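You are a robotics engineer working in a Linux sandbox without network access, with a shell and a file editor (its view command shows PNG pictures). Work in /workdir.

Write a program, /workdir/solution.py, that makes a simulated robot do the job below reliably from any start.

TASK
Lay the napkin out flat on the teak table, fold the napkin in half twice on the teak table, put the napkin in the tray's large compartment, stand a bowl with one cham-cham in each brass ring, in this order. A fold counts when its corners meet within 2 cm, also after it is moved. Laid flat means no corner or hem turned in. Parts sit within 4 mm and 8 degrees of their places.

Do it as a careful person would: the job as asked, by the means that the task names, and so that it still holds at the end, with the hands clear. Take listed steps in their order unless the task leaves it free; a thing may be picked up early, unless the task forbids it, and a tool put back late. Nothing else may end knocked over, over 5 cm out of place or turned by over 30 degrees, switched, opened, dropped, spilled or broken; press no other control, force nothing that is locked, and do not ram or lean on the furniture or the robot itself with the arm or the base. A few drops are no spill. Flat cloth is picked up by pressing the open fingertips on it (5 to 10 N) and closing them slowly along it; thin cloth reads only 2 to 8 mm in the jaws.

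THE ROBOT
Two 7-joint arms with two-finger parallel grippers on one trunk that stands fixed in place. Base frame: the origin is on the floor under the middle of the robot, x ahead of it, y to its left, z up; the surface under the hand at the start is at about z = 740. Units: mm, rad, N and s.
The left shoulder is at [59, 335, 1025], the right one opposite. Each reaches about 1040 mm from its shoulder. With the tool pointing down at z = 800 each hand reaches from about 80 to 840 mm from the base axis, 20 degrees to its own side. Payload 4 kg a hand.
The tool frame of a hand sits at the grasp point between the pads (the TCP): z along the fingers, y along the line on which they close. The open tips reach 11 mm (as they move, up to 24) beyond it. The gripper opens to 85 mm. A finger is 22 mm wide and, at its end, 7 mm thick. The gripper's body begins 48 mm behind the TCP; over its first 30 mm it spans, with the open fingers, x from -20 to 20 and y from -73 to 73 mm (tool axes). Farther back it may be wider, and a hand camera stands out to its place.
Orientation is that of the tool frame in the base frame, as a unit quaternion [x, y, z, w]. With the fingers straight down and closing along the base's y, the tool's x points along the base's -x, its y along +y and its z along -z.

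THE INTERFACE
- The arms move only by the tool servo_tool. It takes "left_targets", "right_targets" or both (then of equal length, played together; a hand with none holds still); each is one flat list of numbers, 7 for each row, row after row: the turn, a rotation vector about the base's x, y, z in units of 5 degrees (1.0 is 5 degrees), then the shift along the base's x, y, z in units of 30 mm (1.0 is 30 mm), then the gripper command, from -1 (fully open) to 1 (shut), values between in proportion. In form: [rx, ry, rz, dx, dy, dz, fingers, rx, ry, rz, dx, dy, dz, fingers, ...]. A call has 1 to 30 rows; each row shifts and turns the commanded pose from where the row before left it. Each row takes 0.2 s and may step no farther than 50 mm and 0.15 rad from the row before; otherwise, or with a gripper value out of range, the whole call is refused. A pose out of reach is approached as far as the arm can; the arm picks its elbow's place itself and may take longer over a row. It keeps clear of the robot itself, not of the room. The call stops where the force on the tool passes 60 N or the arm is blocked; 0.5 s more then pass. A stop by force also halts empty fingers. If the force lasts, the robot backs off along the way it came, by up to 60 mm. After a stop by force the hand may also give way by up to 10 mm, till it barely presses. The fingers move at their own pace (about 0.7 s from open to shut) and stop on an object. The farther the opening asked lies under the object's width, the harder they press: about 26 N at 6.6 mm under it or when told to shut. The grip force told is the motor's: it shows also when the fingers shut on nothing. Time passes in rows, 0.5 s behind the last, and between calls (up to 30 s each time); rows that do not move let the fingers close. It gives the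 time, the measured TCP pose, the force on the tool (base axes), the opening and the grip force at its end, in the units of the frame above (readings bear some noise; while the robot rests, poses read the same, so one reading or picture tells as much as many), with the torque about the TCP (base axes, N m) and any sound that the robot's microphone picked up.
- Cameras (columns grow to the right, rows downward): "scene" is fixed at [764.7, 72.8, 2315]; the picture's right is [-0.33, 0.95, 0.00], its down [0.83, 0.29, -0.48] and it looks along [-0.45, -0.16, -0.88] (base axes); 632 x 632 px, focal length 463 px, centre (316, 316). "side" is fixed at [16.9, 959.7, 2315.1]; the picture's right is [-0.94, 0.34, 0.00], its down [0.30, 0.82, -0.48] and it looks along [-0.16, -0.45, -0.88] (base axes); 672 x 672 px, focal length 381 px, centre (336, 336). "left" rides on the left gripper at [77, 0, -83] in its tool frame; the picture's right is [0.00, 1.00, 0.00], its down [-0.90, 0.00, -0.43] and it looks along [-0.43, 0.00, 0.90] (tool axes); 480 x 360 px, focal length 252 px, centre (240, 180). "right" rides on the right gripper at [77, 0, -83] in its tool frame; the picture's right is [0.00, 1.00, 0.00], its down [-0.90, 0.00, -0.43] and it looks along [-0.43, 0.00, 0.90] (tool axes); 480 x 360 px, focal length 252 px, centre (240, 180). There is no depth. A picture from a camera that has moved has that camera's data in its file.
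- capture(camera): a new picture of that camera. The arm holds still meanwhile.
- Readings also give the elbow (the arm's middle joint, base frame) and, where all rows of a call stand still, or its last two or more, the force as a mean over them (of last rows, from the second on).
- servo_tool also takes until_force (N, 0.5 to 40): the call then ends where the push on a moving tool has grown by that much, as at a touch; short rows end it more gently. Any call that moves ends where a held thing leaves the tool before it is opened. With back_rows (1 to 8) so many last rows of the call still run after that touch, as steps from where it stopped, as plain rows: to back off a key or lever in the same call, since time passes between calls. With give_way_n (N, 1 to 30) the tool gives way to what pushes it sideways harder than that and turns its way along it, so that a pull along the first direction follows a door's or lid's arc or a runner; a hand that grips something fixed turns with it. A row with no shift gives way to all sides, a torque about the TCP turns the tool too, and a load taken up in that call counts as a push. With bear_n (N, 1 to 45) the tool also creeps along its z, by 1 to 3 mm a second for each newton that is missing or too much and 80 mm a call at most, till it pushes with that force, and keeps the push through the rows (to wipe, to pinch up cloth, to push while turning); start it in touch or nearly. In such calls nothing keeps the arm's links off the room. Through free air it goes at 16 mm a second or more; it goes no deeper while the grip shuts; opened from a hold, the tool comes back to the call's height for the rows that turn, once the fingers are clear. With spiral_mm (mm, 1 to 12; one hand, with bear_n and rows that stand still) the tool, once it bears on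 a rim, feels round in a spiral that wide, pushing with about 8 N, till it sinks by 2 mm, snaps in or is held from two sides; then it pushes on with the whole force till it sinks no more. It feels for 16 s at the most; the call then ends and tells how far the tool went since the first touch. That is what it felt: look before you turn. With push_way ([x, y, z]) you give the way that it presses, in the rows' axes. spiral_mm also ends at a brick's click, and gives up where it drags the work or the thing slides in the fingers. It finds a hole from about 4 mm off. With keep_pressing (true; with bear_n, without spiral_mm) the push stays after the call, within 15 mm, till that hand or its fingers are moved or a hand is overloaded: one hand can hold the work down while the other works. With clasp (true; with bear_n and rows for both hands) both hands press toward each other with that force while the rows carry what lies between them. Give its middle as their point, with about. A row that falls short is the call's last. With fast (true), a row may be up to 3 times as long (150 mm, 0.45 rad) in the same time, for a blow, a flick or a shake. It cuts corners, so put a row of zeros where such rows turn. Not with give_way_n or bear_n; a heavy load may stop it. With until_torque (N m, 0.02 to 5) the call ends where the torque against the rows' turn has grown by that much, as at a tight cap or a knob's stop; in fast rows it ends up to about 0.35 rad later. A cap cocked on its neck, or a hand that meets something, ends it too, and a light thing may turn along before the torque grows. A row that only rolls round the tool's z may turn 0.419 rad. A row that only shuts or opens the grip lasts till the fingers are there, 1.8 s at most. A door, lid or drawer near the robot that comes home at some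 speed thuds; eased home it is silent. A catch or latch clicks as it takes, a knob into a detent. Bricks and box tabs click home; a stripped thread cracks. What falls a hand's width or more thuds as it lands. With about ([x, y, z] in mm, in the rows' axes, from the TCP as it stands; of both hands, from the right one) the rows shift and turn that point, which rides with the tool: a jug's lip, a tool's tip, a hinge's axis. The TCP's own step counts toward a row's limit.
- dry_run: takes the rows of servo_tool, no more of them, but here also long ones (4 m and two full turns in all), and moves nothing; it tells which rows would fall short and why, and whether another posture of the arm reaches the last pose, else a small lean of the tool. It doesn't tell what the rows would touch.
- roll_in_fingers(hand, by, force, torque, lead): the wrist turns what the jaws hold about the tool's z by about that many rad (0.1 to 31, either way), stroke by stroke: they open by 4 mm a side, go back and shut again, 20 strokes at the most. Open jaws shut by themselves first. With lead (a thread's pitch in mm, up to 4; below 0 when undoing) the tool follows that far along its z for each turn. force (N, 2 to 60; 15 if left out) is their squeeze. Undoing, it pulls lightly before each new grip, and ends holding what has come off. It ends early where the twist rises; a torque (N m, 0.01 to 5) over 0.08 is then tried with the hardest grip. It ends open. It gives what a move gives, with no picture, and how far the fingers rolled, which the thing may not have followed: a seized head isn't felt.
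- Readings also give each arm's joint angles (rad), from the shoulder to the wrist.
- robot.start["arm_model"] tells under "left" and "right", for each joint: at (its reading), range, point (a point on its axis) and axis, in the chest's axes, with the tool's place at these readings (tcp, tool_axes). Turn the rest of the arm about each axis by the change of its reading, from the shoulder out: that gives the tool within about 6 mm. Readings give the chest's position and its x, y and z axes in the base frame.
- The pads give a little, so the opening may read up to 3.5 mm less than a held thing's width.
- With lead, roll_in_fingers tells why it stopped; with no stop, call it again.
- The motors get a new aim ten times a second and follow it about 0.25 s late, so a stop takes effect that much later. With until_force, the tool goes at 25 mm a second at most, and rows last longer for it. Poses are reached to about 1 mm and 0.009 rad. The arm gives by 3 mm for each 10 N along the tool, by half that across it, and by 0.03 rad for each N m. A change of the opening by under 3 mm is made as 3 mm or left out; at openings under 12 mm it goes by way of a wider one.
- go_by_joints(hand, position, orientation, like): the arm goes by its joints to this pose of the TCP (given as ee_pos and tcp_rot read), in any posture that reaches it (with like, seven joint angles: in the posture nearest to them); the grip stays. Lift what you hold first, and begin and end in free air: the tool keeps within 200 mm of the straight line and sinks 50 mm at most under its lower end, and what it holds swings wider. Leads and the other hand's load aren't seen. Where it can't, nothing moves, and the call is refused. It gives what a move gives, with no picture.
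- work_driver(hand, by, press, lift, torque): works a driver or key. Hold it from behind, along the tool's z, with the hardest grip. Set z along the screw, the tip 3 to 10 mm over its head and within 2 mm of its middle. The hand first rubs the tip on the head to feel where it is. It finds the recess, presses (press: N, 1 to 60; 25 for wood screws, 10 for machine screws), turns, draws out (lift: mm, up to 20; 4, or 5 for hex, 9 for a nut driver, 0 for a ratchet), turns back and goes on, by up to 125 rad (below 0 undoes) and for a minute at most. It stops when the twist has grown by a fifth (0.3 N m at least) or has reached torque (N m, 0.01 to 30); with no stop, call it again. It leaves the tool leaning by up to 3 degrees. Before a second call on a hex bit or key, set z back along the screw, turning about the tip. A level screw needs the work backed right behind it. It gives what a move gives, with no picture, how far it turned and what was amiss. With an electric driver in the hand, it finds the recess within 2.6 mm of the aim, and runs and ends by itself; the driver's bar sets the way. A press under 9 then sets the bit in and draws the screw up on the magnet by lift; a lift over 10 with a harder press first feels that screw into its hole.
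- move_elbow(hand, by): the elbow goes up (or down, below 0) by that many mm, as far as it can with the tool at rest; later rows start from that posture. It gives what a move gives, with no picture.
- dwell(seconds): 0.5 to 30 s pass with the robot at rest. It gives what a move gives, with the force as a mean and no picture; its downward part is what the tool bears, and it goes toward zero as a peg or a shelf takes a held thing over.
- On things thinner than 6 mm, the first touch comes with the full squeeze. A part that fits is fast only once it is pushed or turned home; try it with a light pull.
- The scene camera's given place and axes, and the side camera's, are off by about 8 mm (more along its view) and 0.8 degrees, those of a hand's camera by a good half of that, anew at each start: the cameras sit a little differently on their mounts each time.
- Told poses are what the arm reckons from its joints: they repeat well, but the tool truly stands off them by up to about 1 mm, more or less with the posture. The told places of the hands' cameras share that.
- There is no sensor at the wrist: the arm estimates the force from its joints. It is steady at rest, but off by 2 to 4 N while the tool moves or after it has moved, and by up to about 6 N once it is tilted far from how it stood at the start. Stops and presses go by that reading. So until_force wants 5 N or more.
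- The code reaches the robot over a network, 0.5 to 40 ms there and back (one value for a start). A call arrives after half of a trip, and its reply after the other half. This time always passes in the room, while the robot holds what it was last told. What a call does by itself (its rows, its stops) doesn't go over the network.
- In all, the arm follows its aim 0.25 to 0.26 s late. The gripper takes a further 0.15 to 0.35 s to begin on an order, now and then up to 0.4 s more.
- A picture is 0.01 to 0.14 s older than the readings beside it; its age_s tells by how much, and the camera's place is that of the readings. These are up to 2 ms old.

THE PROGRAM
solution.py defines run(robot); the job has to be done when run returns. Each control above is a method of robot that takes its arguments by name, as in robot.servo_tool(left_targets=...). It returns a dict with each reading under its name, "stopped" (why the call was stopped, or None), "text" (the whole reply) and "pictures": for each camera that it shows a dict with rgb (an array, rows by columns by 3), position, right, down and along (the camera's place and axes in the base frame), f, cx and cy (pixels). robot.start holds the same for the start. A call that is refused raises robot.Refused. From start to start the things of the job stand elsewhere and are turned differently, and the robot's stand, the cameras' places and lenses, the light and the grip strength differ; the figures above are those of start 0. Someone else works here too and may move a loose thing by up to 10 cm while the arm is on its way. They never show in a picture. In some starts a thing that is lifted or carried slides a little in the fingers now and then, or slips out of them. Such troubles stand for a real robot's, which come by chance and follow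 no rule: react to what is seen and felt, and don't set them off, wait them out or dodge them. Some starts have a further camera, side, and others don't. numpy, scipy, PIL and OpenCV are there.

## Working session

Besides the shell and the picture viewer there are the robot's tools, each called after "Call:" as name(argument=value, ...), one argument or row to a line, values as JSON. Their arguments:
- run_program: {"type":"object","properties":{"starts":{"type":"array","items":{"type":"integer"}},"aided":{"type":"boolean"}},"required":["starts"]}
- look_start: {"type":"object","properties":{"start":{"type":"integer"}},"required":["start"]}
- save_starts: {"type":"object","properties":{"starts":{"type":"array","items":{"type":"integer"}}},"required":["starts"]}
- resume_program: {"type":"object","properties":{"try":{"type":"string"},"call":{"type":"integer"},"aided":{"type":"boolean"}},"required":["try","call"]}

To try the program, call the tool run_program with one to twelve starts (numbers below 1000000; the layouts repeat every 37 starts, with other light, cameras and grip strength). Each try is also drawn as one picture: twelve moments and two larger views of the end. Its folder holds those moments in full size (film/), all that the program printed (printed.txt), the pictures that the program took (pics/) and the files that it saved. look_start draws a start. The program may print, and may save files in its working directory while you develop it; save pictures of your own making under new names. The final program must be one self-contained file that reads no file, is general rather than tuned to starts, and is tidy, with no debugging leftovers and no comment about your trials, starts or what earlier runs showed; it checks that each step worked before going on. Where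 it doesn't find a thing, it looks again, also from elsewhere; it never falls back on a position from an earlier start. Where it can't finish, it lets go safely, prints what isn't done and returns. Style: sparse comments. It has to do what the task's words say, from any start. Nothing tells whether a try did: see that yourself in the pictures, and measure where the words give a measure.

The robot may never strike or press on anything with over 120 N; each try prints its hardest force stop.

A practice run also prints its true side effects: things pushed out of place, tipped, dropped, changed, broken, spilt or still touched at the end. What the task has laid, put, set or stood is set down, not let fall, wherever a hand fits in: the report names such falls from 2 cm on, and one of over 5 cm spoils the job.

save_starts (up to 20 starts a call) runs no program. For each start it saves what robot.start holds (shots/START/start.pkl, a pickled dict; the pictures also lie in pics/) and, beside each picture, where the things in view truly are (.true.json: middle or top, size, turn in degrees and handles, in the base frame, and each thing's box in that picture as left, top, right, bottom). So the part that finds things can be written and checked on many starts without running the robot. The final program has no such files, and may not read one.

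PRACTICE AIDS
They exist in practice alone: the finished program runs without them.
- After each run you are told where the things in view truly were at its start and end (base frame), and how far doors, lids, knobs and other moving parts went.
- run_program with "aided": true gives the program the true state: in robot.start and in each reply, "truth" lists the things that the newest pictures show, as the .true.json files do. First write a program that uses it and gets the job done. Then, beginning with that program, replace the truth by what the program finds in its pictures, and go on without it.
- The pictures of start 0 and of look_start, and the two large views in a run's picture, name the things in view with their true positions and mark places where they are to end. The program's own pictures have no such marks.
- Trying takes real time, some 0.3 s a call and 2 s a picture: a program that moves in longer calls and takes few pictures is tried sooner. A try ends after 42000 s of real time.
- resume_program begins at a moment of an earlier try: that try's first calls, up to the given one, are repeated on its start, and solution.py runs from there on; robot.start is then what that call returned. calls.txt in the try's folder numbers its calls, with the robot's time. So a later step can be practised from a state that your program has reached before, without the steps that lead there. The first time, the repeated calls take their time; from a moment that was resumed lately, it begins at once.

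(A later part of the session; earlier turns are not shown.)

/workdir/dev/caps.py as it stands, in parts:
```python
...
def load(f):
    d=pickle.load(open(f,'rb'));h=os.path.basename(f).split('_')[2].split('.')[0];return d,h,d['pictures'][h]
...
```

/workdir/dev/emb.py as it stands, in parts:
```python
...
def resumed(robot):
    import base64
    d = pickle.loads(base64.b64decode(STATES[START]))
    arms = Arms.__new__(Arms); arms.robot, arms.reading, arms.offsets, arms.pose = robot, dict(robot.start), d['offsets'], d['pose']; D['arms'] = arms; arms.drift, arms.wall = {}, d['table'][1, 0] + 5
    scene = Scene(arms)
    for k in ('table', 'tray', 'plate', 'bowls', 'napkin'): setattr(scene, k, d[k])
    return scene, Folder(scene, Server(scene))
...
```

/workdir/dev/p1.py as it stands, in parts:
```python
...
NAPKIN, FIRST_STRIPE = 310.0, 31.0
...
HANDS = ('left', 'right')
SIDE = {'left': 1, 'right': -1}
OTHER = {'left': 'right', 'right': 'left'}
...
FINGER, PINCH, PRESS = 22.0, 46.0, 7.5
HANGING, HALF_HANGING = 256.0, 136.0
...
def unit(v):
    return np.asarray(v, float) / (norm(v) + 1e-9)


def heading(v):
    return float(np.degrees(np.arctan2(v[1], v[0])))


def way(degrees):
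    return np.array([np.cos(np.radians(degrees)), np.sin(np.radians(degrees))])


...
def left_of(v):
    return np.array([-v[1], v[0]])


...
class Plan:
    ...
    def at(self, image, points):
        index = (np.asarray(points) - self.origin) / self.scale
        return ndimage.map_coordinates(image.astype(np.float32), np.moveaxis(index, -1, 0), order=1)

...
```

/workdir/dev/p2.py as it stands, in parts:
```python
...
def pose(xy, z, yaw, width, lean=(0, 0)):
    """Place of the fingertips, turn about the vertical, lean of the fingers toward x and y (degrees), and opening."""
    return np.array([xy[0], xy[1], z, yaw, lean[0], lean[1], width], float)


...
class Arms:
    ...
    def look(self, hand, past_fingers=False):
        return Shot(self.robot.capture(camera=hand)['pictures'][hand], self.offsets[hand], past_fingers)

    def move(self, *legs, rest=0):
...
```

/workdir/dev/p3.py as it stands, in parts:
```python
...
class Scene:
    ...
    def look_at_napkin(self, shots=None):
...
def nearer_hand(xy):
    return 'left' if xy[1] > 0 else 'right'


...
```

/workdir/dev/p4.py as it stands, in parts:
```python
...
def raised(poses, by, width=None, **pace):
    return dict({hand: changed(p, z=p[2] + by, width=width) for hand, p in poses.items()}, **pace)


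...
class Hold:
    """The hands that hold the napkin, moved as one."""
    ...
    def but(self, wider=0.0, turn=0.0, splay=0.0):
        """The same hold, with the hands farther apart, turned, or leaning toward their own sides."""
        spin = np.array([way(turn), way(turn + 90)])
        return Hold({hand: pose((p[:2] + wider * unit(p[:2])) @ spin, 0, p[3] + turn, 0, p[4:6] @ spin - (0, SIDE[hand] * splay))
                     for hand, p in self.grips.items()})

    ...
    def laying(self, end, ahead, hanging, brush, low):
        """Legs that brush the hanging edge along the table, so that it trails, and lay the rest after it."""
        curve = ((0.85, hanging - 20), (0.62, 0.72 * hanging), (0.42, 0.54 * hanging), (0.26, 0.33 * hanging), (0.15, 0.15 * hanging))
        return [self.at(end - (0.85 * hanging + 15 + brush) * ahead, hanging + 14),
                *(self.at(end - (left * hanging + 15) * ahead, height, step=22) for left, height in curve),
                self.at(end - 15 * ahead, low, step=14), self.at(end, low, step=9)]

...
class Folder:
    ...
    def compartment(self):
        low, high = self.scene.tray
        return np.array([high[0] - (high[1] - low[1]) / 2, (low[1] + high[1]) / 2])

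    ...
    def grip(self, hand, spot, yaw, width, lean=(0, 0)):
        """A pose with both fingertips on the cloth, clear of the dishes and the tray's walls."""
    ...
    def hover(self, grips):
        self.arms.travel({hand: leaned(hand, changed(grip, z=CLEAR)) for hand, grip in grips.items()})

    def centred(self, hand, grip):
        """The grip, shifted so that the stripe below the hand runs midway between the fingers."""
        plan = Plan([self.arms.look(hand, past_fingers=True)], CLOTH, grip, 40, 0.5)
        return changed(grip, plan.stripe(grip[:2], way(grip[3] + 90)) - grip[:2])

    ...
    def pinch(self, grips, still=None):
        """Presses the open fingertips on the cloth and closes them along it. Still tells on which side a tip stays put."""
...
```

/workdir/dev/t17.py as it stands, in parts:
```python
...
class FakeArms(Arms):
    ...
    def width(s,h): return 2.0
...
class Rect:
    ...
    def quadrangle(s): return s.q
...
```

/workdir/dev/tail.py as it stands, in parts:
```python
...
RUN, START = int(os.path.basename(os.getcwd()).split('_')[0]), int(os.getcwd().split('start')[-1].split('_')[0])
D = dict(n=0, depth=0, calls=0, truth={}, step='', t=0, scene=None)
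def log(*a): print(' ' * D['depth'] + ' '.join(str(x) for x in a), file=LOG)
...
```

```bash
cd /workdir && cat dev/tail.py; echo ------; cat dev/x12.py; echo ------; cat dev/x7.py; echo -----; cat dev/mk.sh; echo -----; cat dev/emb.py; echo -----; cat dev/sum.py; echo ----; cat dev/cl.py; echo ---; cat dev/zc.py; echo ---; cat dev/caps.py; echo ---; cat dev/res.sh; echo; ls runs | tail -20; ls runs/048_start522; nproc
```

```text
# ======== practice only
import os, pickle, time, traceback, functools
np.set_printoptions(precision=1, suppress=True, linewidth=200)
LOG = open('log.txt', 'w', buffering=1)
RUN, START = int(os.path.basename(os.getcwd()).split('_')[0]), int(os.getcwd().split('start')[-1].split('_')[0])
D = dict(n=0, depth=0, calls=0, truth={}, step='', t=0, scene=None)
def log(*a): print(' ' * D['depth'] + ' '.join(str(x) for x in a), file=LOG)
def meet(q):
    q = np.array(q); return [round(norm(q[i] - q[j])) for i, j in ((0, 1), (1, 2), (2, 3), (3, 0), (0, 2), (1, 3))]
class Proxy:
    def __init__(s, r): s.r = r; s.start = r.start; s.Refused = r.Refused
    def __getattr__(s, name):
        def call(**kw):
            D['calls'] += 1; rep = getattr(s.r, name)(**kw); D['t'] = rep.get('time', D['t'])
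            if name == 'capture':
                h = kw['camera']; f = f"cap_{D['n']:03d}_{h}_{D['step']}.pkl"; D['n'] += 1
                pickle.dump(dict(D['arms'].reading, **rep, offsets=D['arms'].offsets), open(f, 'wb'))
                for t in rep.get('truth', []): D['truth'][t['name']] = [u for u in rep['truth'] if u['name'] == t['name']]
                log(f"#{D['calls']}", f)
            else:
                hs = [h for h in HANDS if h + '_targets' in kw or kw.get('hand') == h]
                odd = [l[:200] for l in rep['text'].split('\n') if 'out of reach' in l or 'sound' in l or 'heard' in l]
                log(f"#{D['calls']}", name[:5], rep['time'], *(f"{h[0]} {np.array(rep[h + '_ee_pos'])} F{np.array(rep[h + '_ft_force'])} w{rep[h + '_grip_width']}/{rep[h + '_grip_force']}" for h in hs), rep['stopped'] or '', odd or '')
            return rep
        return call
def traced(cls, *names):
    for name in names:
        def wrap(f, name=name):
            @functools.wraps(f)
            def g(s, *a, **k):
                if name in ('spread', 'toss', 'fold_first', 'fold_second', 'stow', 'serve') and D['scene']:
                    save = dict(offsets=D['arms'].offsets, pose=D['arms'].pose, **{x: getattr(D['scene'], x) for x in ('table', 'tray', 'plate', 'bowls', 'napkin')})
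                    pickle.dump(save, open(f"state_{D['calls']}_{name}.pkl", 'wb'))
                log('>', name, *[x for x in a if isinstance(x, (str, int, float, dict, np.ndarray)) and 'Corner' not in str(x)]); D['depth'] += 1; old = D['step']; D['step'] = name
                try: r = f(s, *a, **k)
                except Trouble as e: log('TROUBLE', e); D['last'] = name + '!'; raise
                finally: D['depth'] -= 1; D['step'] = old
                T = D['truth']
                if name == 'look_at_napkin':
                    log('= cloth', r.centre, 'area %.3f' % (r.area / NAPKIN ** 2), r.whole, 'flat', r.lies_flat(), 'rect', np.sort(cv2.minAreaRect(r.outline.astype('f'))[1]), 'quad', r.quadrangle().round().astype(int).tolist(), [(k.place.round().astype(int).tolist(), round(float(k.square), 2), round(float(k.pattern), 2)) for k in r.corners])
                    if 'napkin' in T: t = T['napkin'][0]; log('= TRUE', np.array(t['own_corners']).astype(int).tolist(), t['lies_open'], t['top_z'], 'meet', meet(t['own_corners']))
                    D['looks'] = D.get('looks', 0) + 1
                    pickle.dump(dict(rgb=r.plan.rgb.astype('u1'), origin=r.plan.origin, outline=r.outline, corners=[(k.place, k.square, k.pattern) for k in r.corners], truth=T.get('napkin'), after=D.get('last', '') + D.get('tag', '')), open(f"cloth_{D['looks']:02d}.pkl", 'wb'))
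                elif name == 'survey':
                    log('= table', s.table.ravel(), 'tray', s.tray.ravel(), 'plate', s.plate, 'bowls', *s.bowls, 'napkin', s.napkin)
                    log('= TRUE', {n: [t['centre'][:2] for t in T.get(n, [])] for n in ('teal tray', 'sweets plate', 'steel katori bowl')})
                elif name == 'find_bowl': log('= bowl', s.scene.bowls[a[1]], r, 'rings', *s.rings, 'TRUE', [t['centre'] for t in T.get('steel katori bowl', [])])
                elif r is not None and name != 'lay_flat': log('=', r)
                if name in ('spread', 'pull_apart', 'toss', 'fold_first', 'fold_second', 'stow'): D['last'] = name + (str(a[1]) if name == 'spread' else '')
                return r
            return g
        setattr(cls, name, wrap(getattr(cls, name)))
traced(Scene, 'survey', 'look_at_napkin')
traced(Server, 'find_bowl', 'find_loose_sweet', 'fill', 'move_bowl', 'find_places', 'stand', 'serve', 'push_plate', 'put_back')
traced(Folder, 'centred', 'pinch', 'pull_apart', 'spread', 'toss', 'let_go', 'fold_first', 'fold_second', 'stow')
_arms, _scene = Arms.__init__, Scene.__init__
def _a(s, robot): D['arms'] = s; _arms(s, robot)
def _s(s, arms): D['scene'] = s; _scene(s, arms)
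Arms.__init__, Scene.__init__ = _a, _s
_run = run
def run(robot):
    t = time.time()
    try: globals().get('trial', _run)(Proxy(robot))
    except Exception as e: log(traceback.format_exc()); print('EXC', repr(e))
    log('real', round(time.time() - t))
def peek(s, hand):
    s.arms.look(hand)
    if 'napkin' in D['truth']: log('= PEEK', np.array(D['truth']['napkin'][0]['own_corners']).astype(int).tolist())
Folder.peek = peek
------
def trial(robot):
    global TRIES, RIDGE
    TRIES = 1; RIDGE = (50, 80)[START % 2]
    _a = Folder.attempt
    def attempt(s, step, cloth):
        D['acts'] = D.get('acts', 0) + 1
        if D['acts'] > 5 and step.__name__ == 'open_up': raise Trouble('enough')
        return _a(s, step, cloth)
    Folder.attempt = attempt
    Server.serve = lambda s: None
    _run(robot)
------
def trial(robot):
    global TRIES
    TRIES = 1
    _a = Folder.attempt
    def attempt(s, step, cloth):
        D['acts'] = D.get('acts', 0) + 1
        if D['acts'] > 7 and step.__name__ == 'open_up': raise Trouble('enough')
        return _a(s, step, cloth)
    Folder.attempt = attempt
    _run(robot)
-----
#!/bin/bash
cd /workdir; cat dev/p1.py dev/p2.py dev/p3.py dev/p4.py dev/tail.py "$@" > solution.py; python3 -m py_compile solution.py && wc -l solution.py
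-----
# usage: emb.py state.pkl... -> dev/states.py  (states as literals, keyed by (start, call))
import sys,pickle,base64,re
out={}
for f in sys.argv[1:]:
    s=int(f.split('start')[1].split('/')[0]);out[s]=base64.b64encode(open(f,'rb').read()).decode()
open('/workdir/dev/states.py','w').write('STATES = '+repr(out)+'''
def resumed(robot):
    import base64
    d = pickle.loads(base64.b64decode(STATES[START]))
    arms = Arms.__new__(Arms); arms.robot, arms.reading, arms.offsets, arms.pose = robot, dict(robot.start), d['offsets'], d['pose']; D['arms'] = arms; arms.drift, arms.wall = {}, d['table'][1, 0] + 5
    scene = Scene(arms)
    for k in ('table', 'tray', 'plate', 'bowls', 'napkin'): setattr(scene, k, d[k])
    return scene, Folder(scene, Server(scene))
def side_pose(hand, at, direction, distance=300, lean=60):
    d = way(direction); p = pose((0, 0), 0, nearest([direction + 180 + k * 360 for k in (-1, 0, 1)], 180 * SIDE[hand]), OPEN, lean * d)
    tcp, turn = tool_frame(p)
    p[:3] = at - turn.apply(CAMERA_AT + distance * np.array([-0.174, 0, 0.985])) - tcp
    return p
''')
-----
import sys,glob,re
for r in sorted(sum([glob.glob(a) for a in sys.argv[1:]],[])):
    L=open(r+'/log.txt').read().split('\n');o=[];act='';c=''
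    for l in L:
        m=re.match(r' ?> (pull_apart|spread|toss|fold_first|fold_second|stow|scrape|unfold)\b.*?(-?\d*)$',l)
        if m and not l.startswith('  '): act=m[1].replace('fold_','')[:6]+(m[2] if m[1]=='spread' else '')
        if 'TROUBLE' in l and not act.endswith('!'): act+='!'
        m=re.search(r'= cloth .*area ([\d.]+) \w+ flat (\w+) rect \[ *([\d.]+) +([\d.]+)',l)
        if m: c=m
        m=re.search(r'= TRUE \[\[.*\]\] ([\d.]+) ([\d.]+) meet (.*)',l)
        if m:
            q=eval(m[3]);s=f'{act} {m[1]}'
            if act[:5]=='first': s+=f' {sorted(q)[:2]} r{float(c[3]):.0f}x{float(c[4]):.0f} a{c[1]}'
            elif act[:4] in('seco','stow'): s+=f' max{max(q)} r{float(c[3]):.0f}x{float(c[4]):.0f}'
            elif c[2]=='True': s+='F'
            if act: o.append(s)
    print(r[5:],' | '.join(o).replace(', ',','),[l for l in L if l.startswith('real') or 'Error' in l])
----
import sys,glob,pickle,cv2,numpy as np
sys.path.insert(0,'/workdir/dev')
from caps import sheet,label
cols,size=int(sys.argv[1]),int(sys.argv[2]);ims=[]
for r in sys.argv[3:]:
    fs=sorted(glob.glob(r+'/cloth_*.pkl')) if not r.endswith('.pkl') else [r]
    row=[]
    for f in fs[:cols] if not r.endswith('.pkl') else fs:
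        d=pickle.load(open(f,'rb'));im=d['rgb'].astype('f');im=np.ascontiguousarray((255*np.clip(im/np.percentile(im,99),0,1)**.8).astype('u1'))
        px=lambda p:tuple(int(round(v)) for v in (np.array(p[:2])-d['origin'])[::-1])
        for p,s,t in d['corners']:
            cv2.circle(im,px(p),4,(0,255,0) if s>.85 and t>.5 else (255,255,0),-1)
            cv2.putText(im,f'{s*100:.0f}/{t*100:.0f}',px(p+[-8,-25]),0,.55,(0,0,0),3);cv2.putText(im,f'{s*100:.0f}/{t*100:.0f}',px(p+[-8,-25]),0,.55,(255,255,255),1)
        if d['truth']:
            for q in d['truth'][0]['own_corners']: cv2.circle(im,px(q),8,(255,0,255),2)
        im=im[40:-40,40:-40]
        row.append(label(cv2.resize(im,(size,size),interpolation=cv2.INTER_AREA),f.split('start')[1].split('/')[0]+' '+f[-6:-4]+' '+d['after']+(' %.2f'%d['truth'][0]['lies_open'] if d['truth'] else '')))
    ims+=row+([np.zeros((size,size,3),'u1')]*(cols-len(row)) if not r.endswith('.pkl') else [])
sheet(ims,cols)
---
import sys,pickle,cv2,numpy as np
sys.path.insert(0,'/workdir/dev')
from caps import sheet,label
ims=[]
for a in sys.argv[2:]:
    f,x,y=a.split(':');d=pickle.load(open(f,'rb'));c=(np.array([float(x),float(y)])-d['origin']).astype(int)
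    im=np.pad(d['rgb'].astype('f'),((60,60),(60,60),(0,0)))[c[0]:c[0]+120,c[1]:c[1]+120]
    im=cv2.resize((255*np.clip(im/np.percentile(im,99),0,1)**1.3).astype('u1'),(360,360),interpolation=cv2.INTER_CUBIC)
    for q in d['truth'][0]['own_corners']: cv2.circle(im,tuple(int(3*v) for v in (np.array(q[:2])-[float(x),float(y)]+60)[::-1]),4,(255,0,255),1)
    ims.append(label(im,f.split('start')[1][:3]+f[-7:-4]+' '+d['after']))
sheet(ims,int(sys.argv[1]))
---
import sys,pickle,glob,os,cv2,numpy as np
def load(f):
    d=pickle.load(open(f,'rb'));h=os.path.basename(f).split('_')[2].split('.')[0];return d,h,d['pictures'][h]
def sheet(ims,cols,out='dev/t.png'):
    H=max(i.shape[0] for i in ims);W=max(i.shape[1] for i in ims);o=[]
    for i in ims:
        if i.ndim==2:i=np.dstack([i]*3)
        c=np.zeros((H,W,3),np.uint8);c[:i.shape[0],:i.shape[1]]=i;o.append(c)
    while len(o)%cols:o.append(np.zeros_like(o[0]))
    cv2.imwrite(out,np.vstack([np.hstack(o[i:i+cols]) for i in range(0,len(o),cols)])[...,::-1])
def label(im,t):
    im=np.ascontiguousarray(im).copy();cv2.putText(im,t,(3,14),0,.5,(255,255,0),1);return im
if __name__=='__main__':
    cols,sc=int(sys.argv[1]),float(sys.argv[2]);ims=[]
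    for f in sys.argv[3:]:
        d,h,p=load(f);im=cv2.resize(p['rgb'],None,fx=sc,fy=sc,interpolation=cv2.INTER_AREA if sc<1 else cv2.INTER_CUBIC)
        ims.append(label(im,f.split('start')[1].split('/')[0]+' '+os.path.basename(f)[4:-4]))
    sheet(ims,cols)
---
#!/bin/bash
cd /workdir; for r in "$@"; do echo "== $r"; grep -h "RESULT\|= TRUE \[\|Trace\|Error\|TROUBLE\|Trouble" $r/log.txt | cut -c1-200; done

047_start496
047_start497
047_start498
047_start499
047_start500
047_start501
047_start505
047_start507
048_start522
048_start523
048_start526
048_start528
048_start531
048_start532
048_start535
048_start538
048_start539
048_start540
048_start541
048_start544
calls.txt
cap_000_left_survey.pkl
cap_001_right_survey.pkl
cap_002_left_survey.pkl
cap_003_right_survey.pkl
cap_004_left_look_at_napkin.pkl
cap_005_right_look_at_napkin.pkl
cap_006_left_look_at_napkin.pkl
cap_007_right_look_at_napkin.pkl
cap_008_left_centred.pkl
cap_009_right_centred.pkl
cap_010_left_look_at_napkin.pkl
cap_011_right_look_at_napkin.pkl
cap_012_left_centred.pkl
cap_013_right_centred.pkl
cap_014_right_fold_second.pkl
cap_015_left_look_at_napkin.pkl
cap_016_right_look_at_napkin.pkl
cap_017_left_look_at_napkin.pkl
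cap_018_right_look_at_napkin.pkl
cloth_01.pkl
cloth_02.pkl
cloth_03.pkl
cloth_04.pkl
cloth_05.pkl
cloth_06.pkl
film
film.png
log.txt
pics
printed.txt
solution.py
state_14_spread.pkl
state_34_fold_first.pkl
state_49_fold_second.pkl
state_70_stow.pkl
2
```

```bash
cd /workdir && python3 dev/sum.py 'runs/048*'; cat dev/x9.py dev/x10.py; cat dev/t16.py
```

```text
048_start522 pull_a 0.4 | spread0 0.97F | first 0.5 [7,12] r165x324 a0.532 | second 0.27 max24 r163x172 | stow 0.27 max29 r166x167 ['real 1850']
048_start523 pull_a 0.33 | spread-90 0.76 | spread-90 0.87 | spread0 0.96 | spread0 0.94F | first 0.49 [24,32] r166x338 a0.520 ['real 2240']
048_start526 pull_a 0.33 | spread-90 0.86 | spread0 0.98F | first 0.5 [6,11] r173x323 a0.526 ['real 1574']
048_start528 pull_a 0.32 | spread-90 0.91 | spread0 0.98F | first 0.5 [6,9] r166x319 a0.527 | second 0.26 max39 r161x171 | stow 0.27 max29 r168x170 ['real 2458']
048_start531 pull_a 0.45 | spread0 0.98F | first 0.51 [9,15] r164x327 a0.529 ['real 1252']
048_start532 pull_a 0.35 | spread0 0.98F | first 0.49 [8,15] r163x326 a0.530 ['real 1076']
048_start535 pull_a 0.32 | spread-90 0.89 | spread0 0.98F | first 0.49 [1,9] r171x321 a0.529 ['real 1644']
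048_start538 pull_a 0.4 | spread0 0.96F | first 0.5 [5,10] r165x319 a0.526 ['real 1861']
048_start539 pull_a 0.36 | spread-90 0.87 | spread0 0.98F | first 0.49 [9,9] r164x326 a0.534 | second 0.27 max66 r176x188 ['real 2197']
048_start540 pull_a 0.34 | spread-90 0.8 | spread0 0.98 | spread0 0.98 | spread90 0.99 ['real 1987']
048_start541 pull_a 0.42 | spread0 0.71 | spread0 0.77 | spread-90 0.76 | spread0 0.98 ['real 2230']
048_start544 pull_a 0.36 | pull_a 0.41 | spread0 0.84 | spread-90 0.81 | spread0 0.97F | first 0.5 [5,29] r163x320 a0.527 | second 0.3 max71 r180x189 ['real 2784']
def corners(arms, hand):
    arms.look(OTHER[hand]); arms.robot.capture(camera='left')
    return np.array(D['truth']['napkin'][0]['own_corners'])
def trial(robot):
    global PRESS
    scene, f = resumed(robot); arms = scene.arms
    V = RUN - 37; D['tag'] = f' V{V}'
    def truth():
        rep = robot.r.capture(camera='scene'); D['calls'] += 1
        c = np.array([t for t in rep['truth'] if t['name'] == 'napkin'][0]['own_corners'])
        return c
    base = truth(); log(base.tolist())
    for force, tilt, width in [[(15, 0, 46), (30, 0, 46), (4, 0, 46)], [(7.5, 25, 46), (16, 25, 46), (7.5, -20, 46)]][V]:
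        PRESS = force
        c0 = truth()
        far = c0[:, 0].mean(); mid = c0[:, 1].mean()
        p = pose((far - 18, mid), CLOTH + 11 * abs(np.sin(np.radians(tilt))), -180, width, (tilt, 0))
        try: f.pinch({'right': p}, least=0)
        except Trouble as e: log(e)
        c1 = truth(); arms.look('right')
        log('RESULT', force, tilt, width, 'reads', arms.width('right'), 'moved', (c1 - c0)[:, :2].round().astype(int).tolist())
        low = changed(p, z=p[2] - 2.5)
        arms.move({'right': changed(low, width=0), 'step': 9}, {}, *({'right': changed(low, width=w)} for w in np.linspace(7, width + 4, 7)), {}, {}, {'right': changed(p, z=p[2] + 30, width=width)})
    log(truth().tolist())
def truth(robot):
    rep = robot.r.capture(camera='scene'); D['calls'] += 1
    return np.array([t for t in rep['truth'] if t['name'] == 'napkin'][0]['own_corners'])
def fold2(f, cloth, robot, insets, tilts, bias=0, drag=45, low=20, width=46):
    arms = f.arms
    corners = cloth.quadrangle()
    ahead = unit(corners[:2].sum(0) - corners[2:].sum(0)); out = left_of(ahead)
    near = corners[::3].mean(0)
    far_hand = nearer_hand(cloth.centre)
    grips = {}
    for hand, inset, tilt, yaw in zip((far_hand, OTHER[far_hand]), insets, tilts, (180, 0)):
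        spot = cloth.stripe(near + inset * out, ahead) + bias * ahead
        grips[hand] = pose(spot + 11 * np.cos(np.radians(tilt)) * np.sign(tilt) * out, CLOTH + 11 * abs(np.sin(np.radians(tilt))), heading(out) + yaw * SIDE[hand], width, tilt * out)
    c0 = truth(robot)
    f.pinch(grips, least=0)
    log('RESULT reads', [arms.width(h) for h in grips], 'moved', (truth(robot) - c0)[:, :2].round().astype(int).tolist())
    here = np.mean([g[:2] for g in grips.values()], 0)
    def at(xy, height, width=0, step=30):
        return dict({h: leaned(h, changed(g, xy - here, g[2] + height, width)) for h, g in grips.items()}, step=step)
    end = here + (f.scene.tray[1, 1] + 75 + low - here[1]) / ahead[1] * ahead
    hanging = 140
    curve = ((0, 1.1), (0.2, 0.92), (0.42, 0.78), (0.64, 0.58), (0.83, 0.35), (0.95, 0.16), (1, 0))
    arms.move(at(here, hanging + 25, step=20), at(end - (hanging + drag) * ahead, hanging + 25, step=20), rest=2)
    log('RESULT hung', (truth(robot) - [*(end - (hanging + drag) * ahead), 740]).round().astype(int).tolist())
    arms.move(*[at(end - (1 - done) * (hanging + drag) * ahead, max(height * hanging, 14), step=20 if done < 0.9 else 14) for done, height in curve], at(end + low * ahead, 12, step=10))
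    log('RESULT laid', meet(truth(robot)))
    end = end + low * ahead
    arms.move(dict(at(end + 12 * ahead, 12, 24), rows=2), {}, {}, at(end + 43 * ahead, 11, 24, step=12), at(end + 43 * ahead, 60, 24))
    f.scene.napkin = here + (end - here) @ ahead * ahead - 70 * ahead + (77 - np.mean(insets)) * out
    D['last'] = 'fold2'
def trial(robot):
    scene, f = resumed(robot); arms = scene.arms
    V = RUN - 39; D['tag'] = f' V{V}'
    cloth = scene.look_at_napkin()
    fold2(f, cloth, robot, *[([75], [25]), ([135, 15], [18, 30]), ([55], [25])][V])
    cloth = scene.look_at_napkin()
    f.stow(cloth); scene.look_at_napkin()
import sys,glob,pickle,numpy as np
for r in sorted(sum([glob.glob(a) for a in sys.argv[1:]],[])):
    fs=sorted(glob.glob(r+'/cloth_*.pkl'));ds=[pickle.load(open(f,'rb')) for f in fs]
    for a,b in zip(ds,ds[1:]):
        if not b['truth'] or not a['truth']: continue
        p,q=(np.array(d['truth'][0]['own_corners']) for d in (a,b))
        if b['after'].startswith('fold_first'):
            far=p[:,0]>p[:,0].mean();left=p[:,1]>p[:,1].mean()
            try: print(r[5:],'fold1 open %.2f'%a['truth'][0]['lies_open'],'top-bottom L,R',[(q[far&s]-q[~far&s])[0].astype(int).tolist() for s in (left,~left)],b['after'][10:])
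            except Exception as e: print(r,'?')
```

```bash
cd /workdir && for r in 048_start522 048_start528 048_start538 048_start539 048_start544 047_start496 047_start486; do echo == $r; grep -h "= TRUE \[\[\|PEEK\|^> fold\|^> stow" runs/$r/log.txt | tail -8 | cut -c1-170; done; sed -n '/> fold_second/,/> look_at/p' runs/048_start528/log.txt | cut -c1-220
```

```text
== 048_start522
= TRUE [[646, -239, 741], [639, 67, 741], [330, 73, 741], [333, -238, 741]] 0.97 748.0 meet [306, 309, 311, 313, 444, 432]
> fold_first
= TRUE [[518, -231, 741], [506, 81, 742], [502, 92, 741], [513, -226, 741]] 0.5 756.0 meet [312, 12, 318, 7, 323, 307]
> fold_second
 = PEEK [[486, -214, 741], [484, 69, 742], [480, 81, 741], [486, -211, 741]]
= TRUE [[630, -73, 741], [631, -77, 742], [628, -53, 741], [626, -58, 741]] 0.27 769.0 meet [4, 24, 5, 16, 20, 20]
> stow
= TRUE [[598, -277, 745], [605, -293, 746], [595, -266, 746], [594, -268, 745]] 0.27 770.0 meet [17, 29, 2, 10, 11, 27]
== 048_start528
= TRUE [[299, -218, 741], [613, -207, 741], [611, 96, 747], [304, 98, 741]] 0.98 750.0 meet [314, 303, 307, 316, 443, 434]
> fold_first
= TRUE [[471, -221, 741], [471, -212, 742], [484, 98, 746], [480, 97, 741]] 0.5 758.0 meet [9, 310, 6, 318, 319, 309]
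> fold_second
 = PEEK [[434, -216, 741], [433, -205, 742], [458, 83, 746], [459, 85, 741]]
= TRUE [[553, -37, 741], [563, -70, 742], [559, -51, 748], [545, -35, 741]] 0.26 773.0 meet [34, 20, 22, 8, 17, 39]
> stow
= TRUE [[545, -266, 745], [551, -283, 745], [556, -288, 750], [537, -266, 746]] 0.27 770.0 meet [18, 9, 29, 8, 25, 22]
== 048_start538
= TRUE [[528, -145, 741], [476, -56, 741], [436, 20, 741], [331, -172, 741]] 0.27 822.0 meet [103, 86, 219, 199, 189, 186]
= TRUE [[526, -128, 741], [502, -68, 741], [414, 39, 741], [313, -250, 741]] 0.4 795.0 meet [65, 139, 306, 245, 201, 262]
= TRUE [[602, -271, 741], [601, 34, 741], [292, 45, 741], [288, -259, 741]] 0.96 748.0 meet [305, 309, 304, 314, 443, 429]
> fold_first
= TRUE [[488, -272, 742], [471, 36, 741], [469, 46, 741], [483, -270, 741]] 0.5 754.0 meet [308, 10, 316, 5, 319, 306]
> fold_second
 = PEEK [[457, -260, 742], [446, 27, 742], [446, 36, 741], [454, -259, 741]]
== 048_start539
= TRUE [[497, -279, 741], [536, -229, 741], [427, -108, 741], [269, -345, 741]] 0.36 788.0 meet [63, 163, 285, 237, 185, 291]
= TRUE [[285, -413, 741], [595, -398, 741], [593, -121, 741], [312, -100, 741]] 0.87 765.0 meet [310, 277, 282, 314, 424, 411]
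= TRUE [[296, -421, 741], [610, -415, 741], [617, -110, 741], [302, -107, 741]] 0.98 756.0 meet [314, 305, 315, 314, 447, 436]
> fold_first
= TRUE [[482, -423, 741], [484, -414, 743], [489, -103, 741], [481, -106, 741]] 0.49 756.0 meet [9, 311, 9, 317, 320, 308]
> fold_second
 = PEEK [[423, -403, 741], [426, -392, 742], [437, -117, 741], [434, -119, 741]]
= TRUE [[542, -235, 741], [572, -294, 741], [579, -270, 741], [573, -269, 741]] 0.27 767.0 meet [66, 25, 6, 46, 51, 25]
== 048_start544
= TRUE [[600, -172, 741], [591, 139, 741], [289, 110, 743], [312, -126, 741]] 0.84 765.0 meet [311, 303, 237, 292, 420, 385]
= TRUE [[301, 143, 741], [356, -166, 741], [590, -55, 741], [591, 136, 741]] 0.81 776.0 meet [314, 259, 191, 290, 350, 383]
= TRUE [[303, 147, 741], [300, -168, 741], [617, -171, 741], [606, 124, 755]] 0.97 755.0 meet [315, 317, 296, 304, 447, 423]
> fold_first
= TRUE [[483, 151, 741], [490, -165, 741], [495, -167, 741], [474, 130, 759]] 0.5 759.0 meet [316, 5, 298, 29, 318, 296]
> fold_second
 = PEEK [[451, 148, 741], [464, -161, 741], [465, -160, 741], [443, 124, 759]]
= TRUE [[489, 32, 741], [518, -5, 741], [532, -25, 743], [479, 11, 755]] 0.3 757.0 meet [47, 24, 65, 27, 71, 44]
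== 047_start496
= TRUE [[569, -85, 741], [563, -19, 741], [433, 84, 741], [358, -211, 741]] 0.44 791.0 meet [66, 166, 304, 246, 217, 281]
= TRUE [[635, -240, 741], [634, 66, 741], [324, 82, 741], [320, -233, 741]] 0.99 749.0 meet [306, 310, 315, 315, 448, 434]
> fold_first
= TRUE [[516, -228, 742], [505, 84, 742], [504, 92, 741], [510, -226, 741]] 0.5 756.0 meet [312, 8, 318, 6, 320, 310]
> fold_second
= TRUE [[620, -65, 741], [614, -61, 744], [613, -52, 741], [611, -54, 741]] 0.26 767.0 meet [8, 10, 3, 14, 15, 8]
> stow
= TRUE [[618, -284, 745], [610, -286, 748], [610, -273, 745], [609, -274, 745]] 0.26 775.0 meet [9, 13, 1, 13, 14, 12]
== 047_start486
= TRUE [[386, -217, 741], [698, -207, 741], [702, 99, 741], [387, 99, 741]] 1.0 746.0 meet [312, 306, 315, 316, 447, 436]
= TRUE [[711, -210, 741], [702, 102, 741], [395, 104, 741], [399, -207, 742]] 0.99 749.0 meet [312, 307, 311, 312, 445, 433]
> fold_first
= TRUE [[579, -213, 742], [570, 100, 741], [560, 112, 745], [574, -205, 741]] 0.51 755.0 meet [313, 16, 317, 9, 326, 305]
> fold_second
= TRUE [[661, -48, 741], [673, -54, 743], [666, -34, 746], [646, -46, 742]] 0.28 760.0 meet [14, 21, 24, 15, 16, 28]
> stow
= TRUE [[661, -280, 745], [672, -294, 746], [665, -272, 750], [646, -283, 746]] 0.27 765.0 meet [18, 23, 22, 15, 10, 28]
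> fold_second
 #73 servo 139.5 l [336.9 -54.4 858.8] F[0.3 1.3 2. ] w46.0/0.0 r [459.8 -61.2 858.8] F[-1.   0.   1.8] w60.1/0.1  
 > centred left [347.7 -54.9 746.9  -3.   30.   -1.6  46. ]
  #74 cap_014_left_centred.pkl
 = [347.9 -51.9 746.9  -3.   30.   -1.6  46. ]
 > centred right [ 459.7  -61.2  741.4 -183.     0.     0.    60. ]
  #75 cap_015_right_centred.pkl
 = [ 460.2  -53.3  741.4 -183.     0.     0.    60. ]
 > pinch {'left': array([347.9, -51.9, 746.9,  -3. ,  30. ,  -1.6,  46. ])}
  #76 servo 140.9 l [336.7 -51.4 791.1] F[-0.3 -0.1  0.9] w46.0/0.1  
  #77 servo 142.4 l [337.2 -51.6 765.4] F[-0.6  0.6  6. ] w46.0/0.7  
  #78 servo 151.4 l [336.3 -52.1 767.9] F[-0.5  0.9  7.1] w6.8/3.3  
  #79 servo 152.5 l [336.3 -52.1 767.9] F[-0.4  0.9  7.1] w6.8/3.9  
  #80 servo 153.6 l [336.3 -52.1 767.9] F[-0.5  0.9  7.1] w6.8/2.8  
  #81 servo 154.7 l [336.3 -52.1 767.9] F[-0.4  0.9  7.1] w6.8/3.1  
  #82 servo 156.2 l [336.2 -51.5 772.5] F[-0.7  1.2  0.2] w2.1/19.8  
  #83 servo 157.1 l [335.7 -51.5 789.4] F[-0.5  1.2  0.1] w2.1/19.4  
 #84 servo 158.6 l [335.8 -51.6 817.8] F[-1.1  1.1 -0.3] w2.1/20.0  
 #85 cap_016_right_fold_second.pkl
 = PEEK [[434, -216, 741], [433, -205, 742], [458, 83, 746], [459, 85, 741]]
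 #86 servo 171.9 r [460.5 -53.2 769.1] F[ 0.  -0.3  0. ] w3.1/6.1  
 #87 servo 178.6 l [422.2 -73.9 865.2] F[-0.2  0.8  0.7] w2.1/19.8 r [545.7 -69.  863.5] F[-0.4  0.7  0.9] w3.1/6.1  
 #88 servo 181.1 l [ 422.6 -173.   780.5] F[-0.4  1.4  1.7] w2.1/20.4 r [ 545.9 -168.8  779.2] F[-0.8 -0.8 -0.3] w3.1/6.7  
 #89 servo 183.6 l [ 422.1 -215.7  828.1] F[-0.7 -0.2  1. ] w23.9/0.0 r [ 546.  -211.7  825.7] F[-0.6  0.3  0.4] w24.4/0.1  
> look_at_napkin
```

```bash
cd /workdir && python3 dev/cl.py 3 460 runs/048_start522/cloth_0{4,5,6}.pkl runs/048_start528/cloth_0{5,6,7}.pkl && cat runs/048_start522/printed.txt | head -30; python3 - <<'E'
import pickle
d=pickle.load(open('/workdir/runs/048_start522/cloth_05.pkl','rb'));print(d['truth'])
E
```

```text
[{'name': 'napkin', 'centre': [549.0, -128.0, 744.0], 'corners': [[460.0, -197.0, 753.0], [613.0, -220.0, 748.0], [628.0, -53.0, 741.0], [478.0, -47.0, 741.0]], 'top_z': 769.0, 'own_corners': [[630.0, -73.0, 741.0], [631.0, -77.0, 742.0], [628.0, -53.0, 741.0], [626.0, -58.0, 741.0]], 'lies_open': 0.27}]
```

View /workdir/dev/t.png

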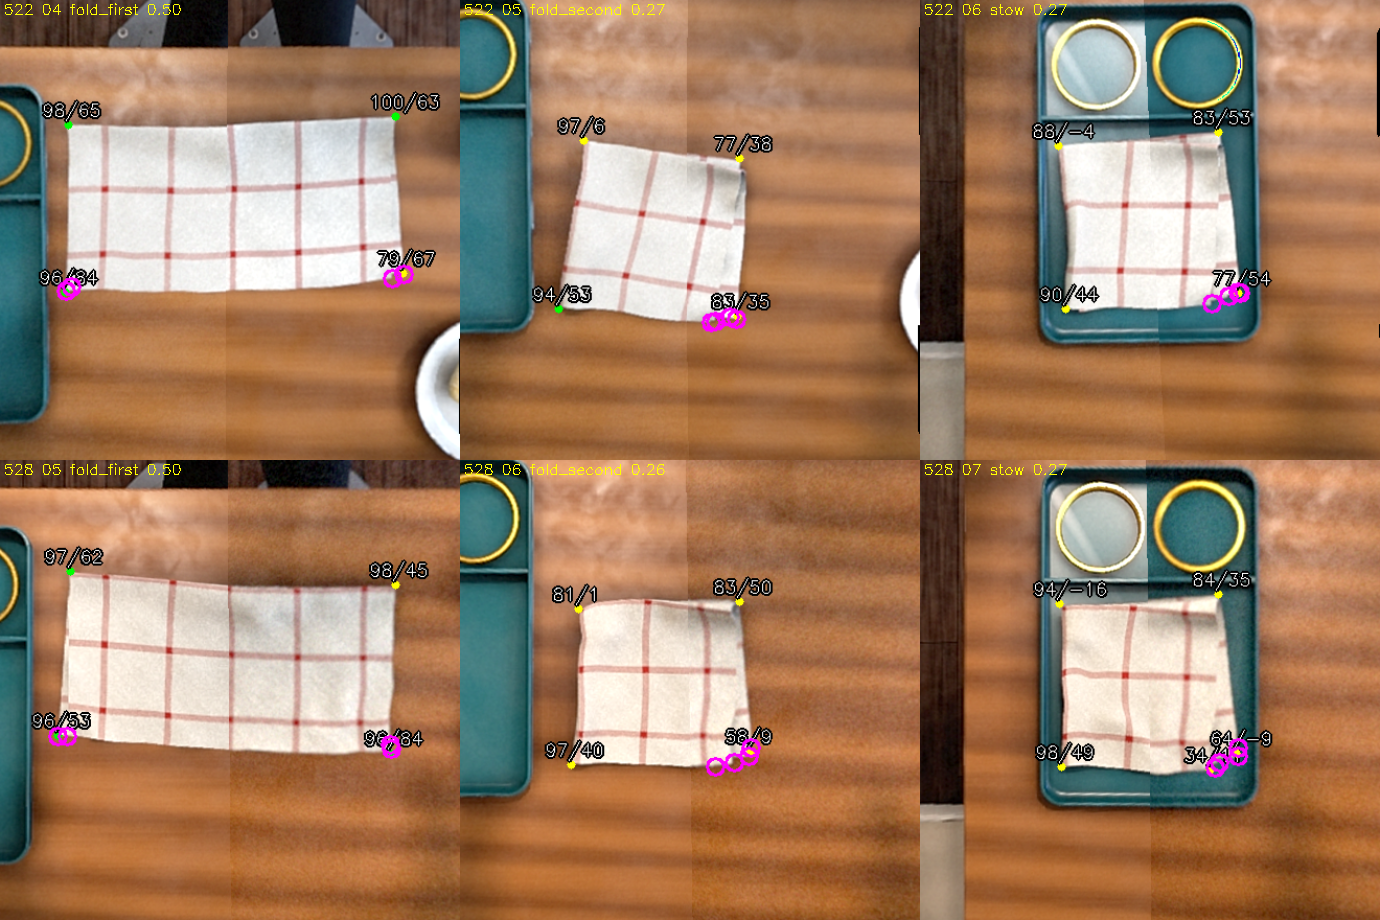

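```bash
cd /workdir && for r in runs/039* runs/040* runs/041* runs/037* runs/038*; do echo == $r; grep -h "RESULT\|= TRUE \[\[" $r/log.txt | cut -c1-170; done; for r in 047_start485 047_start495 047_start499 047_start496 047_start486; do echo == $r; grep -h "= TRUE \[\[" runs/$r/log.txt | tail -3 | cut -c1-150; sed -n '/> fold_second/,/> look_at/p' runs/$r/log.txt | grep servo | tail -4 | head -1| cut -c1-200; done; python3 dev/t16.py 'runs/04[78]*'
```

```text
== runs/039_start469
= TRUE [[496, 103, 741], [486, 99, 741], [488, -216, 741], [503, -212, 741]] 0.5 757.0 meet [11, 315, 16, 315, 319, 311]
RESULT reads [2.3] moved [[5, -25], [4, -22], [3, 22], [-2, 28]]
RESULT hung [[68, 40, 31], [66, 13, 22], [61, -7, 24], [62, -11, 29]]
RESULT laid [14, 6, 13, 19, 18, 17]
= TRUE [[515, -55, 741], [493, -37, 741], [488, -41, 741], [495, -54, 741]] 0.27 778.0 meet [28, 6, 15, 20, 30, 17]
= TRUE [[510, -290, 745], [483, -272, 746], [479, -274, 745], [493, -286, 745]] 0.27 770.0 meet [32, 5, 18, 17, 35, 17]
== runs/040_start469
= TRUE [[496, 103, 741], [486, 99, 741], [488, -216, 741], [503, -212, 741]] 0.5 757.0 meet [11, 315, 16, 315, 319, 311]
RESULT reads [2.8, 2.3] moved [[7, -28], [3, -23], [6, 29], [9, 32]]
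RESULT hung [[70, 50, 35], [55, 30, 27], [53, 7, 24], [65, 8, 33]]
RESULT laid [16, 10, 41, 49, 24, 47]
= TRUE [[506, -50, 747], [491, -50, 744], [485, -57, 741], [490, -90, 741]] 0.26 767.0 meet [15, 10, 33, 43, 23, 40]
= TRUE [[514, -278, 745], [499, -279, 746], [493, -281, 745], [502, -282, 745]] 0.27 770.0 meet [15, 6, 9, 13, 21, 4]
== runs/041_start469
= TRUE [[496, 103, 741], [486, 99, 741], [488, -216, 741], [503, -212, 741]] 0.5 757.0 meet [11, 315, 16, 315, 319, 311]
RESULT reads [2.3] moved [[-1, -25], [-2, -21], [-9, 15], [-11, 19]]
RESULT hung [[70, 32, 24], [63, 10, 17], [66, -3, 19], [73, -7, 29]]
RESULT laid [15, 8, 32, 31, 14, 39]
= TRUE [[490, -39, 741], [475, -32, 742], [475, -38, 741], [494, -63, 741]] 0.27 771.0 meet [17, 6, 31, 24, 15, 36]
= TRUE [[508, -293, 745], [488, -276, 745], [488, -279, 745], [501, -294, 745]] 0.27 772.0 meet [26, 3, 20, 7, 24, 22]
== runs/037_start469
RESULT 15 0 46 reads 2.1 moved [[23, -25], [19, -17], [22, 23], [22, 27]]
RESULT 30 0 46 reads 2.1 moved [[12, -11], [12, -12], [27, 25], [28, 33]]
== runs/038_start469
RESULT 7.5 25 46 reads 2.8 moved [[18, -24], [16, -22], [20, 28], [20, 32]]
RESULT 16 25 46 reads 10.3 moved [[16, -23], [12, -15], [6, 6], [6, 6]]
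RESULT 7.5 -20 46 reads 9.2 moved [[14, -20], [13, -18], [0, -1], [4, 4]]
== 047_start485
= TRUE [[649, -241, 741], [646, 66, 742], [336, 75, 741], [337, -240, 741]] 0.97 747.0 meet [307, 310, 315, 312, 445, 435]
= TRUE [[521, -231, 742], [516, 81, 742], [510, 91, 741], [518, -227, 741]] 0.5 756.0 meet [312, 12, 318, 5, 322, 308]
= TRUE [[615, -51, 741], [585, -32, 741], [480, 14, 741], [469, -74, 741]] 0.32 775.0 meet [36, 115, 89, 148, 150, 123]
  #56 servo 109.3 l [377.  -69.7 789.7] F[ 0.5 -1.4 -2.3] w2.0/39.6 r [504.8 -69.9 790.7] F[ 0.   1.4 -0.8] w1.6/39.8  
== 047_start495
= TRUE [[681, -244, 741], [699, 62, 741], [387, 90, 741], [375, -224, 741]] 0.97 752.0 meet [307, 313, 314, 307, 445, 432]
= TRUE [[563, -225, 741], [559, 86, 743], [555, 96, 741], [559, -221, 741]] 0.5 755.0 meet [311, 11, 317, 6, 321, 307]
= TRUE [[673, -55, 741], [656, -49, 741], [591, 1, 741], [573, -45, 741]] 0.3 777.0 meet [18, 82, 49, 100, 99, 83]
  #57 servo 117.1 l [418.7 -63.7 789.3] F[ 1.4  1.3 -1.2] w2.4/38.4 r [546.4 -63.7 789.9] F[-2.2 -0.2 -2.6] w2.0/38.0  
== 047_start499
= TRUE [[345, -271, 741], [656, -284, 741], [681, 17, 747], [374, 44, 741]] 0.98 748.0 meet [311, 302, 308, 316, 443, 433]
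= TRUE [[544, -285, 741], [509, -284, 741], [558, 20, 747], [550, 33, 741]] 0.5 772.0 meet [35, 308, 16, 318, 305, 320]
= TRUE [[587, -75, 741], [662, -113, 747], [662, -100, 757], [565, -57, 752]] 0.28 770.0 meet [84, 16, 106, 30, 81, 112]
  #89 servo 174.1 l [ 409.3 -117.8  789.8] F[-1.5 -0.1 -1.8] w2.8/29.2 r [ 533.7 -127.9  790.7] F[-0.2  0.1 -3.6] w2.0/30.3  
== 047_start496
= TRUE [[516, -228, 742], [505, 84, 742], [504, 92, 741], [510, -226, 741]] 0.5 756.0 meet [312, 8, 318, 6, 320, 310]
= TRUE [[620, -65, 741], [614, -61, 744], [613, -52, 741], [611, -54, 741]] 0.26 767.0 meet [8, 10, 3, 14, 15, 8]
= TRUE [[618, -284, 745], [610, -286, 748], [610, -273, 745], [609, -274, 745]] 0.26 775.0 meet [9, 13, 1, 13, 14, 12]
  #64 servo 123.3 l [372.5 -66.7 789.1] F[ 0.3 -1.5  0.3] w1.6/25.9 r [497.4 -67.9 789.3] F[-0.1 -0.6  0.1] w3.2/25.8  
== 047_start486
= TRUE [[579, -213, 742], [570, 100, 741], [560, 112, 745], [574, -205, 741]] 0.51 755.0 meet [313, 16, 317, 9, 326, 305]
= TRUE [[661, -48, 741], [673, -54, 743], [666, -34, 746], [646, -46, 742]] 0.28 760.0 meet [14, 21, 24, 15, 16, 28]
= TRUE [[661, -280, 745], [672, -294, 746], [665, -272, 750], [646, -283, 746]] 0.27 765.0 meet [18, 23, 22, 15, 10, 28]
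  #115 servo 227.6 l [436.8 -52.7 789.9] F[ 1.8 -0.1 -0.2] w2.3/33.9 r [561.6 -51.8 789.8] F[ 1.  -0.1 -1.2] w2.3/33.8  
047_start485 fold1 open 0.97 top-bottom L,R [[6, -10, 1], [3, -4, 1]] 
047_start486 fold1 open 0.99 top-bottom L,R [[10, -12, -4], [5, -8, 1]] 
047_start491 fold1 open 0.98 top-bottom L,R [[-35, -6, -1], [-24, 1, -11]] 
047_start495 fold1 open 0.97 top-bottom L,R [[4, -10, 2], [4, -4, 0]] 
047_start496 fold1 open 0.99 top-bottom L,R [[1, -8, 1], [6, -2, 1]] 
047_start497 fold1 open 0.99 top-bottom L,R [[-6, -18, 2], [-32, -13, 0]] 
047_start499 fold1 open 0.98 top-bottom L,R [[8, -13, 6], [-35, 1, 0]] 
047_start500 fold1 open 0.98 top-bottom L,R [[5, -25, 1], [-22, -25, -10]] 
047_start505 fold1 open 0.99 top-bottom L,R [[-40, 17, 1], [4, 25, 3]] 
048_start522 fold1 open 0.97 top-bottom L,R [[4, -11, 1], [5, -5, 0]] 
048_start523 fold1 open 0.94 top-bottom L,R [[4, -26, 18], [-12, -21, 0]] 
048_start526 fold1 open 0.98 top-bottom L,R [[2, 6, 0], [-1, 11, 0]] 
048_start528 fold1 open 0.98 top-bottom L,R [[4, 1, 5], [0, 9, 1]] 
048_start531 fold1 open 0.98 top-bottom L,R [[6, -14, 1], [3, -9, 0]] 
048_start532 fold1 open 0.98 top-bottom L,R [[6, -14, 0], [5, -6, 1]] 
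048_start535 fold1 open 0.98 top-bottom L,R [[-1, 0, 1], [-3, 8, 1]] 
048_start538 fold1 open 0.96 top-bottom L,R [[2, -10, 0], [5, -2, 1]] 
048_start539 fold1 open 0.98 top-bottom L,R [[8, 3, 0], [2, 9, 2]] 
048_start544 fold1 open 0.97 top-bottom L,R [[-9, -21, 18], [5, -2, 0]] 
```

```bash
cd /workdir; python3 dev/caps.py 3 1 runs/048_start522/cap_014* runs/048_start528/cap_016* runs/048_start539/cap_016*
```

```text
(no output)
```

View /workdir/dev/t.png

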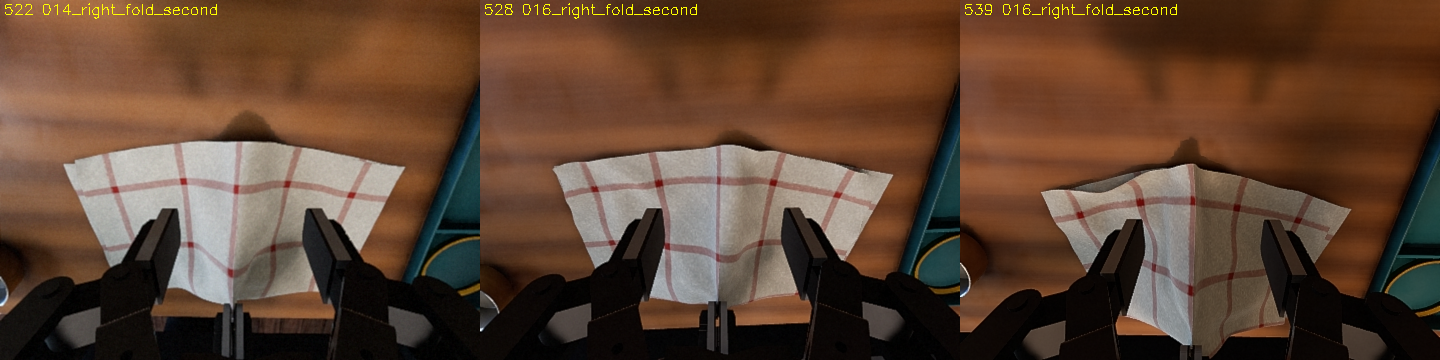

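```bash
cd /workdir && python3 dev/emb.py runs/048_start522/state_49_fold_second.pkl runs/048_start528/state_*_fold_second.pkl runs/048_start538/state_*_fold_second.pkl && ls runs/048_start5{28,38,39}/state* && cat > dev/x13.py <<'E'
def truth(robot, what, origin=(0, 0, 0)):
    rep = robot.r.capture(camera='scene'); D['calls'] += 1
    c = np.array([t for t in rep['truth'] if t['name'] == 'napkin'][0]['own_corners'])
    log('RESULT', what, (c - origin).round().astype(int).tolist(), [D['arms'].width(h) for h in HANDS])
    return c
def fold2(f, cloth, robot, ridge=50, above=3, width=60, tilt=0, inset=24, press=False, back=0):
    arms = f.arms
    near_right, far_right, far_left, near_left = cloth.quadrangle()
    out, far = left_of(unit(near_right + far_right - far_left - near_left)), nearer_hand(cloth.centre)
    near = OTHER[far]
    grips = {near: f.grip(near, (near_right + near_left) / 2 + 24 * out, heading(out), PINCH, 30 * out),
             far: f.grip(far, (far_right + far_left) / 2 - inset * out, heading(out) + 180 * SIDE[far], width, tilt * out)}
    f.hover(grips)
    grips = {hand: f.centred(hand, grip) for hand, grip in grips.items()}
    truth(robot, 'start')
    f.pinch({near: grips[near]})
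    arms.move(raised({near: grips[near]}, ridge, 0, step=12), rest=1)
    truth(robot, 'ridge'); arms.look(far)
    astride = {far: grips[far]}
    if press:
        f.pinch(astride)
    else:
        arms.move(raised(astride, 40), raised(astride, above, step=14), rest=1)
        truth(robot, 'astride'); arms.look(far)
        arms.move(raised(astride, above, 0, rows=6), rest=2)
    truth(robot, 'closed'); arms.look(far)
    end, ahead = np.array([min(f.compartment[0] + 8, 645), f.scene.tray[1, 1] + 75]), way(-90)
    hold, f.scene.napkin = Hold(grips), end - NAPKIN / 4 * ahead
    lift, hold = hold.at(hold.centre, HALF_HANGING + 28, step=20), hold.but(turn=-heading(out))
    start, *legs = hold.laying(end, ahead, HALF_HANGING, 110, 13)
    arms.move(lift, dict(raised({hand: start[hand] for hand in HANDS}, 14), step=20), {'rows': 4})
    truth(robot, 'hung', (*np.mean([p[:2] for p in arms.pose.values()], 0), 741))
    arms.move(start, *legs)
    truth(robot, 'laid', (*end, 741))
    arms.move(dict(hold.at(end + 12 * ahead, 13, 24), rows=2), {}, {}, hold.at(end + 43 * ahead, 12, 24, step=12), hold.at(end + 43 * ahead, 60, 24))
    truth(robot, 'free', (*end, 741))
    arms.move(hold.but(wider=40).at(end + 43 * ahead, 110, 24))
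    D['last'] = 'fold2'
def trial(robot):
    scene, f = resumed(robot); arms = scene.arms
    V = RUN - 49; D['tag'] = f' V{V}'
    cloth = scene.look_at_napkin()
    fold2(f, cloth, robot, **[dict(), dict(ridge=22, press=True, width=46, tilt=15), dict(ridge=50, above=12, width=70)][V])
    cloth = scene.look_at_napkin()
E
dev/mk.sh dev/states.py dev/x13.py
```

```text
runs/048_start528/state_14_spread.pkl
runs/048_start528/state_37_spread.pkl
runs/048_start528/state_57_fold_first.pkl
runs/048_start528/state_72_fold_second.pkl
runs/048_start528/state_93_stow.pkl
runs/048_start538/state_23_spread.pkl
runs/048_start538/state_42_fold_first.pkl
runs/048_start538/state_57_fold_second.pkl
runs/048_start539/state_15_spread.pkl
runs/048_start539/state_33_spread.pkl
runs/048_start539/state_53_fold_first.pkl
runs/048_start539/state_68_fold_second.pkl
1484 solution.py
```

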